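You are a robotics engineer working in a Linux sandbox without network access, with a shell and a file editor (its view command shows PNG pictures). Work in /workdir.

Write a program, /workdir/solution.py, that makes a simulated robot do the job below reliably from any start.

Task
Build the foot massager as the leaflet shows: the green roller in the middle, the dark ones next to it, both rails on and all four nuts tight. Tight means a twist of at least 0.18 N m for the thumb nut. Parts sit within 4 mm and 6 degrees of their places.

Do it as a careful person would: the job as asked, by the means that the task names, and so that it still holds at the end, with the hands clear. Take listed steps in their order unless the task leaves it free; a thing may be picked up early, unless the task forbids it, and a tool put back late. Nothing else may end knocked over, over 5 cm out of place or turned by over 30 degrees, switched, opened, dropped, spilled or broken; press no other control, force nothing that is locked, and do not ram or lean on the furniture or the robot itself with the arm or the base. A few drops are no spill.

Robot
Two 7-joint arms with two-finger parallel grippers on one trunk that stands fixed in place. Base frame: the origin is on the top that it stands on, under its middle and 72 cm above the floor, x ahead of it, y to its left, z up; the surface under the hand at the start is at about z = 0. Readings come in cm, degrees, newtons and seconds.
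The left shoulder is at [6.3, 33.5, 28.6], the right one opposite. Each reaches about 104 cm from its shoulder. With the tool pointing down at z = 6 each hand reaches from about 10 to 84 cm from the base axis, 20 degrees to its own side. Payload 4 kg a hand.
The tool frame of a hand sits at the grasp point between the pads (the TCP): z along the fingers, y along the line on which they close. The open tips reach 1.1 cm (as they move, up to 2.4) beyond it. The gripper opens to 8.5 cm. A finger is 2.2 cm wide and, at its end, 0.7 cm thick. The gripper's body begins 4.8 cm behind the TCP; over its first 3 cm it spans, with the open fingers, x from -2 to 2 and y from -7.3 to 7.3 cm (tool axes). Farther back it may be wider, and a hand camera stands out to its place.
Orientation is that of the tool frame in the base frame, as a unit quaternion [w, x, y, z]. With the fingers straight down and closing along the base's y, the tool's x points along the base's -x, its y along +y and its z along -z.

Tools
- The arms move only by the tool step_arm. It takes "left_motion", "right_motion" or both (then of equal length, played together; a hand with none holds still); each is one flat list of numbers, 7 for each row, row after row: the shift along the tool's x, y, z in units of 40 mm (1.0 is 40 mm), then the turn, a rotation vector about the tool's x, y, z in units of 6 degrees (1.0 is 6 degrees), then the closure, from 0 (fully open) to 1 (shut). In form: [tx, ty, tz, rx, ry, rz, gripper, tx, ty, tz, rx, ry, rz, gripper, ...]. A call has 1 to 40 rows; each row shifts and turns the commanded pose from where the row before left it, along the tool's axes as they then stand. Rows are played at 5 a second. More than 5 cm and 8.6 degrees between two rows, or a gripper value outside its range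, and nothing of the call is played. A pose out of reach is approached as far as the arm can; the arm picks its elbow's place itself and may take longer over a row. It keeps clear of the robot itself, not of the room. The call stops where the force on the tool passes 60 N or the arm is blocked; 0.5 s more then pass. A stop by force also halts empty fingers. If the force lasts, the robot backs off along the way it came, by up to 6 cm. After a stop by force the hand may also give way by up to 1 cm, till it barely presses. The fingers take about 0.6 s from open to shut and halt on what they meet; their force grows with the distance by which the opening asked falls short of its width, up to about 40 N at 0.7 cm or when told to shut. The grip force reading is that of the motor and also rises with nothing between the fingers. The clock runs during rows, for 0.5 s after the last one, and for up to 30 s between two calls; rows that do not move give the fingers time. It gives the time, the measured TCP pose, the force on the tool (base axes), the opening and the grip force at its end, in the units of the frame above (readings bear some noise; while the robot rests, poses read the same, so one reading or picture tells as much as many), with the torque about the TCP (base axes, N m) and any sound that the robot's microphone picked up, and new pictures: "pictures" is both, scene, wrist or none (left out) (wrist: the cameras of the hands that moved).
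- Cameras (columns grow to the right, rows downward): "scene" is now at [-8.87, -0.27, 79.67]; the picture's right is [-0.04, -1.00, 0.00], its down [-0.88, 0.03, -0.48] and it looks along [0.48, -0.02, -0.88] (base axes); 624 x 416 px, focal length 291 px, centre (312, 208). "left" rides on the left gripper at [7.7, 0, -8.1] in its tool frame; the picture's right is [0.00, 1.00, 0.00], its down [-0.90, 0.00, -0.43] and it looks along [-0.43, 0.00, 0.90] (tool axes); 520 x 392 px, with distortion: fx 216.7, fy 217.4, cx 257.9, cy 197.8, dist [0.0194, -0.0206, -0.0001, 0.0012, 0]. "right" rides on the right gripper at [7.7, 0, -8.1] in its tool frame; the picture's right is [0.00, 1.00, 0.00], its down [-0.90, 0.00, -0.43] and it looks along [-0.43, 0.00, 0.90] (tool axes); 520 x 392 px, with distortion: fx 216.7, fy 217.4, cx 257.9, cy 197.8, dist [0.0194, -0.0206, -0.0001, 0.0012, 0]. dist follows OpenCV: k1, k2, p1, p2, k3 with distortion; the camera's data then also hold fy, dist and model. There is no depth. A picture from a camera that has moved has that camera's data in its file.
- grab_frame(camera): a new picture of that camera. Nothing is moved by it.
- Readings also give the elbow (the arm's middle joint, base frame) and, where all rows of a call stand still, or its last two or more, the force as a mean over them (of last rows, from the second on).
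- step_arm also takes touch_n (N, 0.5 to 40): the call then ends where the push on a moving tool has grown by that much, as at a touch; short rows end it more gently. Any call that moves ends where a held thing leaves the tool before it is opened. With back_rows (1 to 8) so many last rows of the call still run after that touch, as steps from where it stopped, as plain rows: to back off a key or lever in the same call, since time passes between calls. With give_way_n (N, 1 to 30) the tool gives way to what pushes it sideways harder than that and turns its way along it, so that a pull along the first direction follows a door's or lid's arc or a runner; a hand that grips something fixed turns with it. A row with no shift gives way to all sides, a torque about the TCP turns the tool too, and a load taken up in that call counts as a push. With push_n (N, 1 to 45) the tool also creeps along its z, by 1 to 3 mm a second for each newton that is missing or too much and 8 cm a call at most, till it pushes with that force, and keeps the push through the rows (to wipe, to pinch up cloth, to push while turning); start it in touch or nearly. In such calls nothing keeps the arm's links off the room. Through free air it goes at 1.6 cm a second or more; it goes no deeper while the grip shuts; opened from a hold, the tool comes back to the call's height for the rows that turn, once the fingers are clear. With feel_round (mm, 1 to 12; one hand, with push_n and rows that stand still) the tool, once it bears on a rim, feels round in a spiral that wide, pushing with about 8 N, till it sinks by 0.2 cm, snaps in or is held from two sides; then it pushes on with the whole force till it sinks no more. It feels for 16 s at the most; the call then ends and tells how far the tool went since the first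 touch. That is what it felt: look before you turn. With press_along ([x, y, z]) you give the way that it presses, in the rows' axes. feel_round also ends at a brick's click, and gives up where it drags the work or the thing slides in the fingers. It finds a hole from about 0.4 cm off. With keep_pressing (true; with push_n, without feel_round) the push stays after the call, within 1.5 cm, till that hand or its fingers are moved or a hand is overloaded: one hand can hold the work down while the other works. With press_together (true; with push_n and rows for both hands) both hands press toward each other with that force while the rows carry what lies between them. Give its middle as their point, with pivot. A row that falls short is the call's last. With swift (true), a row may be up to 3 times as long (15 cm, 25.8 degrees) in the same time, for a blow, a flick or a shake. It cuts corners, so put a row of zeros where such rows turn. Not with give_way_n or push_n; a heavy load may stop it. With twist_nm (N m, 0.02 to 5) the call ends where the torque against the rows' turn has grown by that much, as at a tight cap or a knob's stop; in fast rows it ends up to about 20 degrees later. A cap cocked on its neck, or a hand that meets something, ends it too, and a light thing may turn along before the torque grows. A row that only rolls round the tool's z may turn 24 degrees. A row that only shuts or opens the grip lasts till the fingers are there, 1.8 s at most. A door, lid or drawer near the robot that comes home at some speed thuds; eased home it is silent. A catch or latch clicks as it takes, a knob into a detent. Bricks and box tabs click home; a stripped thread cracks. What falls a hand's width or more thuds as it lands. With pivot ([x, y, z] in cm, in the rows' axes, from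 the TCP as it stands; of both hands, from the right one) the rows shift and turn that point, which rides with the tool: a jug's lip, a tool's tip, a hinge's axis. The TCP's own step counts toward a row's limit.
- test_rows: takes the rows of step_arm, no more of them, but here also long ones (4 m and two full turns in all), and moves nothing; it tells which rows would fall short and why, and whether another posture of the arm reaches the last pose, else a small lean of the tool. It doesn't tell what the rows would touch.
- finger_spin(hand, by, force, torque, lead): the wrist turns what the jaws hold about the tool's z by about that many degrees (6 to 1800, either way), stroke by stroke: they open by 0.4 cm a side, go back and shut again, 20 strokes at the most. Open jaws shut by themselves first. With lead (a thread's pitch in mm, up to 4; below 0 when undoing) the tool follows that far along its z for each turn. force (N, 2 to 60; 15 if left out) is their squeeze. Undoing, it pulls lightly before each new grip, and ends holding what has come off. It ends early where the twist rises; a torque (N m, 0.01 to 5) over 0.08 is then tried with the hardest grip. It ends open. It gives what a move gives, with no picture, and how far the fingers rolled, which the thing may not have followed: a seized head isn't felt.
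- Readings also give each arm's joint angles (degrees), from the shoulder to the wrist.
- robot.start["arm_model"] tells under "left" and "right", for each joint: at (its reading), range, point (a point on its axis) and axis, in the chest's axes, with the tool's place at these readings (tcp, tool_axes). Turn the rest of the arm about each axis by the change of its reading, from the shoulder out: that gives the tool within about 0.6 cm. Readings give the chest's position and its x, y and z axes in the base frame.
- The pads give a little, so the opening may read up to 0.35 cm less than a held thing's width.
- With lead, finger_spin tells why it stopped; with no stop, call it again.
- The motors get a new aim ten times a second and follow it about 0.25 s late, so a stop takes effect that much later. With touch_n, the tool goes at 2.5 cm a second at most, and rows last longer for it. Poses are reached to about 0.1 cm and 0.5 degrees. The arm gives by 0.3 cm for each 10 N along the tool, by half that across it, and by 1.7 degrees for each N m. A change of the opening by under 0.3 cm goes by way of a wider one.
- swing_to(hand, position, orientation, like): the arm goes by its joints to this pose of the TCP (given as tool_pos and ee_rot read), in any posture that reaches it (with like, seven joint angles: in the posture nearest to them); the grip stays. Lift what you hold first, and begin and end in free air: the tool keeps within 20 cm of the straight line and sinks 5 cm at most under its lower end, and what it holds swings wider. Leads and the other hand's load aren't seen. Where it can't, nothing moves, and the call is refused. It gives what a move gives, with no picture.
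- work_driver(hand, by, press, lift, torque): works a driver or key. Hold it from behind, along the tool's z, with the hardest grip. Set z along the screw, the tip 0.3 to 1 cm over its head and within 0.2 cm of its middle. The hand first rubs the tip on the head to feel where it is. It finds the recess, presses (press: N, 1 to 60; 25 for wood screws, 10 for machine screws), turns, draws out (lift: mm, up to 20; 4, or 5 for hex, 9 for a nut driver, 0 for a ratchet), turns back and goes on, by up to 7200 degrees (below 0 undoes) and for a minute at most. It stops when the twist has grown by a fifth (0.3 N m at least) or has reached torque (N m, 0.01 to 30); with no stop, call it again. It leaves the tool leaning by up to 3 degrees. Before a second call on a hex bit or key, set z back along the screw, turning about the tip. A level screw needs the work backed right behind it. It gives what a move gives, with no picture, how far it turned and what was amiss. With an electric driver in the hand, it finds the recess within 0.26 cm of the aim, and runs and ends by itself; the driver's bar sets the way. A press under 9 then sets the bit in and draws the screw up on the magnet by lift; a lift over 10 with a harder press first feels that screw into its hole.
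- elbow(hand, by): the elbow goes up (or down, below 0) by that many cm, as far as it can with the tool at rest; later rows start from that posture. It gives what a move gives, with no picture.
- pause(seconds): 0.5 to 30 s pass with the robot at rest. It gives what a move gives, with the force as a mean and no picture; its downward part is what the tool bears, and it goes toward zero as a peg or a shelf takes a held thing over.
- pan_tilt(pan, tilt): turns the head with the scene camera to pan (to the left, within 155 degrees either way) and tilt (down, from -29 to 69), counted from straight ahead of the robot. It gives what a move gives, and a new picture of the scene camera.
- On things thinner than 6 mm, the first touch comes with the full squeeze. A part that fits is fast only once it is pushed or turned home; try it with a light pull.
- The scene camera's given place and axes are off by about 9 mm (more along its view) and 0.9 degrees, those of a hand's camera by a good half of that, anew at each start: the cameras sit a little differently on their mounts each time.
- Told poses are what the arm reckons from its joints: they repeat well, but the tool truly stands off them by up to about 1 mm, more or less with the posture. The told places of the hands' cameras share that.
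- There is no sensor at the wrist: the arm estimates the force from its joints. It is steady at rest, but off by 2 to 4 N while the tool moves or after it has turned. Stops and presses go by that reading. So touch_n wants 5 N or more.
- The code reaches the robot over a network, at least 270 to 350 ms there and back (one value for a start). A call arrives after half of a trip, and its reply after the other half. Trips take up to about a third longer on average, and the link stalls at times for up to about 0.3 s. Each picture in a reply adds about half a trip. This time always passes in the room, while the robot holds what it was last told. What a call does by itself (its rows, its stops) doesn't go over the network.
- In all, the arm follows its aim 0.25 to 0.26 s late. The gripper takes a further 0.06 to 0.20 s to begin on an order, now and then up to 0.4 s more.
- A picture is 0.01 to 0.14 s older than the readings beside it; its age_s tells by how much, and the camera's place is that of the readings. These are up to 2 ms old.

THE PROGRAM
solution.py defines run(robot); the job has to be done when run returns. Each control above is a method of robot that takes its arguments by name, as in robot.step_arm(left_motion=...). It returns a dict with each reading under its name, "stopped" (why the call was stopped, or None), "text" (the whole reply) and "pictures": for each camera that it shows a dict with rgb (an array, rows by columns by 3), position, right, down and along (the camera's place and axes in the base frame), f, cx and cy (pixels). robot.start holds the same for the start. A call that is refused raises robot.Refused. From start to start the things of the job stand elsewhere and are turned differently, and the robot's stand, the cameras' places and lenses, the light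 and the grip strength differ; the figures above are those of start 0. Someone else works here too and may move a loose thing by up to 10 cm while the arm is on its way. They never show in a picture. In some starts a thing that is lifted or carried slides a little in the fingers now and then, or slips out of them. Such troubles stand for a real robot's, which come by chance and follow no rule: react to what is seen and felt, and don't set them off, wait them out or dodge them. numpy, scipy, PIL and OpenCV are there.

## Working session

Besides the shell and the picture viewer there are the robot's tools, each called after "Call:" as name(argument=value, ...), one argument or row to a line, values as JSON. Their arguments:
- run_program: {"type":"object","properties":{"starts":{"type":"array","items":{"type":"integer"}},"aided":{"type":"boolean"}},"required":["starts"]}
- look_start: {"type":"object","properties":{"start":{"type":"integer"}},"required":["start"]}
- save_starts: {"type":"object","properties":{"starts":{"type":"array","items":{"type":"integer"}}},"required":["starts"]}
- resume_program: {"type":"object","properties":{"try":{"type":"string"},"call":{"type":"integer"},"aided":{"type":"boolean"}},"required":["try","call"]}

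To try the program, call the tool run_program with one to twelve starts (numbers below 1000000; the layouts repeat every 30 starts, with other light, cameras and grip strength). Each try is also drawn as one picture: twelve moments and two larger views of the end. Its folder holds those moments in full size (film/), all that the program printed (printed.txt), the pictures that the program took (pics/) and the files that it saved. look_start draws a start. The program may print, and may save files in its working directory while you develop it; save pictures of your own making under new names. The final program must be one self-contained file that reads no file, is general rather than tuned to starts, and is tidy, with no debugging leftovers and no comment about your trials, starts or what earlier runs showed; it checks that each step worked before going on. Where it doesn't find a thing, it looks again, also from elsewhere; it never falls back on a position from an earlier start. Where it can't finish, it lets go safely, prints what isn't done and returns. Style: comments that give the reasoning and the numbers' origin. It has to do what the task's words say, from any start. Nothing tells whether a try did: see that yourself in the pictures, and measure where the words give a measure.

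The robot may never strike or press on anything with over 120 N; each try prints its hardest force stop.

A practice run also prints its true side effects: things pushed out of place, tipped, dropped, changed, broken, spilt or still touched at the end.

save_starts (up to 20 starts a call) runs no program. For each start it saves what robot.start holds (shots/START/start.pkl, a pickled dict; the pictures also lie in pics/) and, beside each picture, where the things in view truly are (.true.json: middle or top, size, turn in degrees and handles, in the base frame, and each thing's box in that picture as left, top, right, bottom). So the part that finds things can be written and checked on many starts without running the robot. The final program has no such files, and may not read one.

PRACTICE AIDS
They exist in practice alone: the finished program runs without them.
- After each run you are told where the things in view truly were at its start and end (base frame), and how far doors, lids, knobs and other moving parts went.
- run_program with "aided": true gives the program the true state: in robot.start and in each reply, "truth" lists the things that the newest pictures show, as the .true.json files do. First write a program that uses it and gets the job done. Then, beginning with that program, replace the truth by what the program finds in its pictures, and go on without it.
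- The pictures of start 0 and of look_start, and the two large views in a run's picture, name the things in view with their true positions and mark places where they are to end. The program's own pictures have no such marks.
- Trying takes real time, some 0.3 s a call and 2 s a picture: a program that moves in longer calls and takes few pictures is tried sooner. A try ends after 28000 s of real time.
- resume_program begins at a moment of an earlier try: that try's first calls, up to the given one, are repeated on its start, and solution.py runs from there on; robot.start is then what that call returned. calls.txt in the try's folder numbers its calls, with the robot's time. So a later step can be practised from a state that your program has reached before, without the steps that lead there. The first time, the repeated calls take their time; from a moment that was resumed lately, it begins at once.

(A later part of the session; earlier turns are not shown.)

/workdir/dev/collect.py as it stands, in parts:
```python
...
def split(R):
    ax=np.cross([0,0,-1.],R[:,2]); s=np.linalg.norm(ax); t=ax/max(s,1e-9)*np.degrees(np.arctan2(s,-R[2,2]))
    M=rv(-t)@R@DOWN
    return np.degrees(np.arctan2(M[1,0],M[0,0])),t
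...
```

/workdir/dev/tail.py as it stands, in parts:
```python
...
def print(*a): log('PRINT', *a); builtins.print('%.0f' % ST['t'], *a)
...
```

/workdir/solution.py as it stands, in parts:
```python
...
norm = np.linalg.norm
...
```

View /workdir/runs/035_start243/film.png

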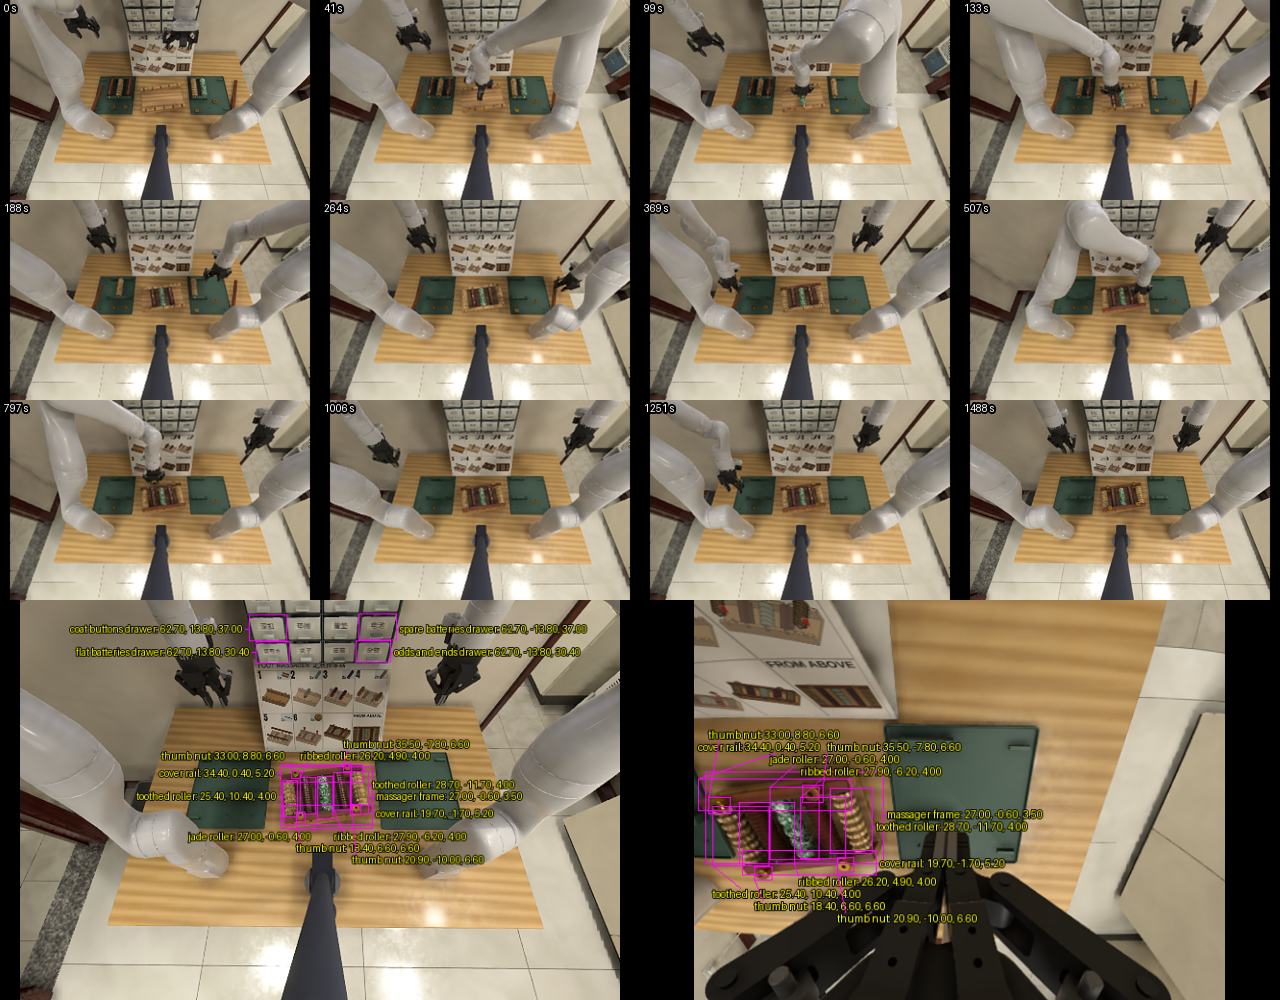

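```bash
cd /workdir; cat > dev/endcheck.py <<'EOF'
import numpy as np
# frame(x,y,turn); jade; ribbed x2; toothed x2; rails x2 (x,y,turn); nuts x4 (x,y). Heights were 4.0 / 5.2 / 6.6 in every report.
E = {
234: "29.1 -1.9 -86|29.2 -1.9 -86|28.8 3.7 -86;29.6 -7.4 -86|28.4 9.3 -86;29.9 -13.0 -86|36.6 -1.4 -86;21.7 -2.4 94|37.1 -9.7;22.3 -10.7;35.9 7.0;21.2 6.0",
235: "27.0 -1.2 -90|27.1 -1.2 90|27.1 4.4 -90;27.1 -6.8 -90|27.1 10.0 -90;27.1 -12.4 -90|19.5 -1.1 -90;34.5 -1.2 90|34.4 -9.6;19.6 7.2;34.4 7.2;19.6 -9.6",
236: "32.8 -0.2 -88|32.8 -0.2 -88|32.7 5.4 -88;33.0 -5.8 -88|32.5 11.0 -88;33.2 -11.4 -88|25.4 -0.3 92;40.3 0.1 -88|25.6 -8.8;39.9 8.4;40.4 -8.3;25.1 8.0",
237: "27.0 8.1 -91|27.1 8.1 -91|27.2 13.7 -91;27.0 2.5 -91|27.3 19.3 -91;26.9 -3.1 -91|19.6 8.2 89;34.5 8.0 89|19.8 16.6;34.6 16.3;34.3 -0.5;19.5 -0.2",
238: "28.5 0.2 -89|28.5 0.3 -89|28.4 5.8 -89;28.6 -5.3 -89|28.7 -10.9 -89;28.3 11.4 91|35.9 0.3 -89;21.0 0.2 91|36.0 -8.1;21.2 -8.3;35.7 8.7;20.9 8.5",
239: "30.7 3.7 -82|30.8 3.8 -82|30.0 9.3 -82;31.6 -1.8 -82|29.2 14.9 -82;32.4 -7.3 -82|38.1 4.9 -82;23.4 2.7 -82|39.2 -3.5;22.2 11.0;36.9 13.1;24.6 -5.6",
240: "36.1 3.4 -86|36.2 3.3 -86|36.6 -2.2 -86;35.8 9.0 -86|35.4 14.5 -86;36.9 -7.8 -86|43.6 3.9 -86;28.6 2.9 94|42.9 12.2;28.2 11.2;44.1 -4.5;29.3 -5.5",
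241: "28.1 0.0 -88|28.1 0.0 -88|28.0 5.5 -88;28.3 -5.6 -88|27.8 11.2 -88;28.5 -11.2 -88|35.5 0.2 -88;20.7 -0.2 92|35.7 -8.2;35.2 8.6;20.4 8.2;20.9 -8.6",
242: "28.4 -10.0 -90|28.5 -10.0 90|28.5 -4.4 -90;28.5 -15.6 -90|28.5 1.2 -90;28.5 -21.2 -90|21.0 -9.9 -90;35.9 -10.0 90|35.8 -1.6;21.0 -18.4;21.0 -1.6;35.8 -18.4",
243: "27.0 -0.6 -81|27.0 -0.6 -82|26.2 4.9 -82;27.9 -6.2 -82|25.4 10.4 -82;28.7 -11.7 -82|19.7 -1.7 98;34.4 0.4 -82|35.5 -7.8;18.4 6.6;33.0 8.8;20.9 -10.0",
244: "32.5 -2.2 -84|32.6 -2.2 -84|32.0 3.4 -84;33.2 -7.8 -84|31.5 8.9 -84;33.8 -13.3 -84|40.0 -1.5 -84;25.2 -3.0 96|26.0 -11.4;24.3 5.4;39.0 6.9;40.8 -9.8",
245: "32.0 9.6 -95|32.1 9.6 -95|31.6 4.0 -95;32.6 15.2 -95|33.1 20.7 -95;31.1 -1.5 -95|39.5 8.9 -95;24.6 10.2 -95|23.9 1.9;25.4 18.6;40.1 17.3;38.7 0.6",
}
places = [[(0,0)], [(5.6,0),(-5.6,0)], [(11.2,0),(-11.2,0)], [(0,7.4),(0,-7.4)], [(a*8.4,b*7.4) for a in (1,-1) for b in (1,-1)]]
for s, t in E.items():
    g = [np.array([list(map(float, p.split())) for p in q.split(';')]) for q in t.split('|')]
    f = g[0][0]; c, n = np.cos(np.radians(f[2])), np.sin(np.radians(f[2])); d = a = 0
    for parts, pl in zip(g[1:], places):
        loc = (parts[:, :2] - f[:2]) @ np.array([[c, -n], [n, c]])
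        d = max(d, np.linalg.norm(loc[None] - np.array(pl)[:, None], axis=2).min(1).max())
        if parts.shape[1] > 2: a = max(a, abs((parts[:, 2] - f[2] + 90) % 180 - 90).max())
    print(s, 'worst offset %.1f mm, worst turn %.0f deg' % (10 * d, a))
EOF
python dev/endcheck.py; for d in runs/035_start*; do echo "$d: $(tr '\n' ' ' < $d/printed.txt)"; cmp -s $d/solution.py solution.py || echo DIFFERS; done; grep -h "finger_spin.*torque" runs/034*/log.txt | grep -c "rose to the torque"; grep -h "Trying again" runs/034*/printed.txt | cut -d' ' -f2- | sort | uniq -c
```

```text
234 worst offset 1.4 mm, worst turn 0 deg
235 worst offset 1.4 mm, worst turn 0 deg
236 worst offset 1.6 mm, worst turn 0 deg
237 worst offset 1.1 mm, worst turn 0 deg
238 worst offset 1.6 mm, worst turn 0 deg
239 worst offset 1.8 mm, worst turn 0 deg
240 worst offset 1.4 mm, worst turn 0 deg
241 worst offset 1.4 mm, worst turn 0 deg
242 worst offset 1.0 mm, worst turn 0 deg
243 worst offset 1.8 mm, worst turn 1 deg
244 worst offset 1.8 mm, worst turn 0 deg
245 worst offset 1.4 mm, worst turn 0 deg
runs/035_start234: The foot massager is built. 
runs/035_start235: The foot massager is built. 
runs/035_start236: The foot massager is built. 
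runs/035_start237: Trying again: the jade slipped out of the fingers. The foot massager is built. 
runs/035_start238: Trying again: the nut slipped out of the fingers. The foot massager is built. 
runs/035_start239: The foot massager is built. 
runs/035_start240: The foot massager is built. 
runs/035_start241: The foot massager is built. 
runs/035_start242: The foot massager is built. 
runs/035_start243: The foot massager is built. 
runs/035_start244: The foot massager is built. 
runs/035_start245: The foot massager is built. 
48
      3 Trying again: the fingers did not close on the nut as they should.
      1 Trying again: the nut slipped out of the fingers.
      1 Trying again: the ribbed slipped out of the fingers.
      2 Trying again: the toothed slipped out of the fingers.
```

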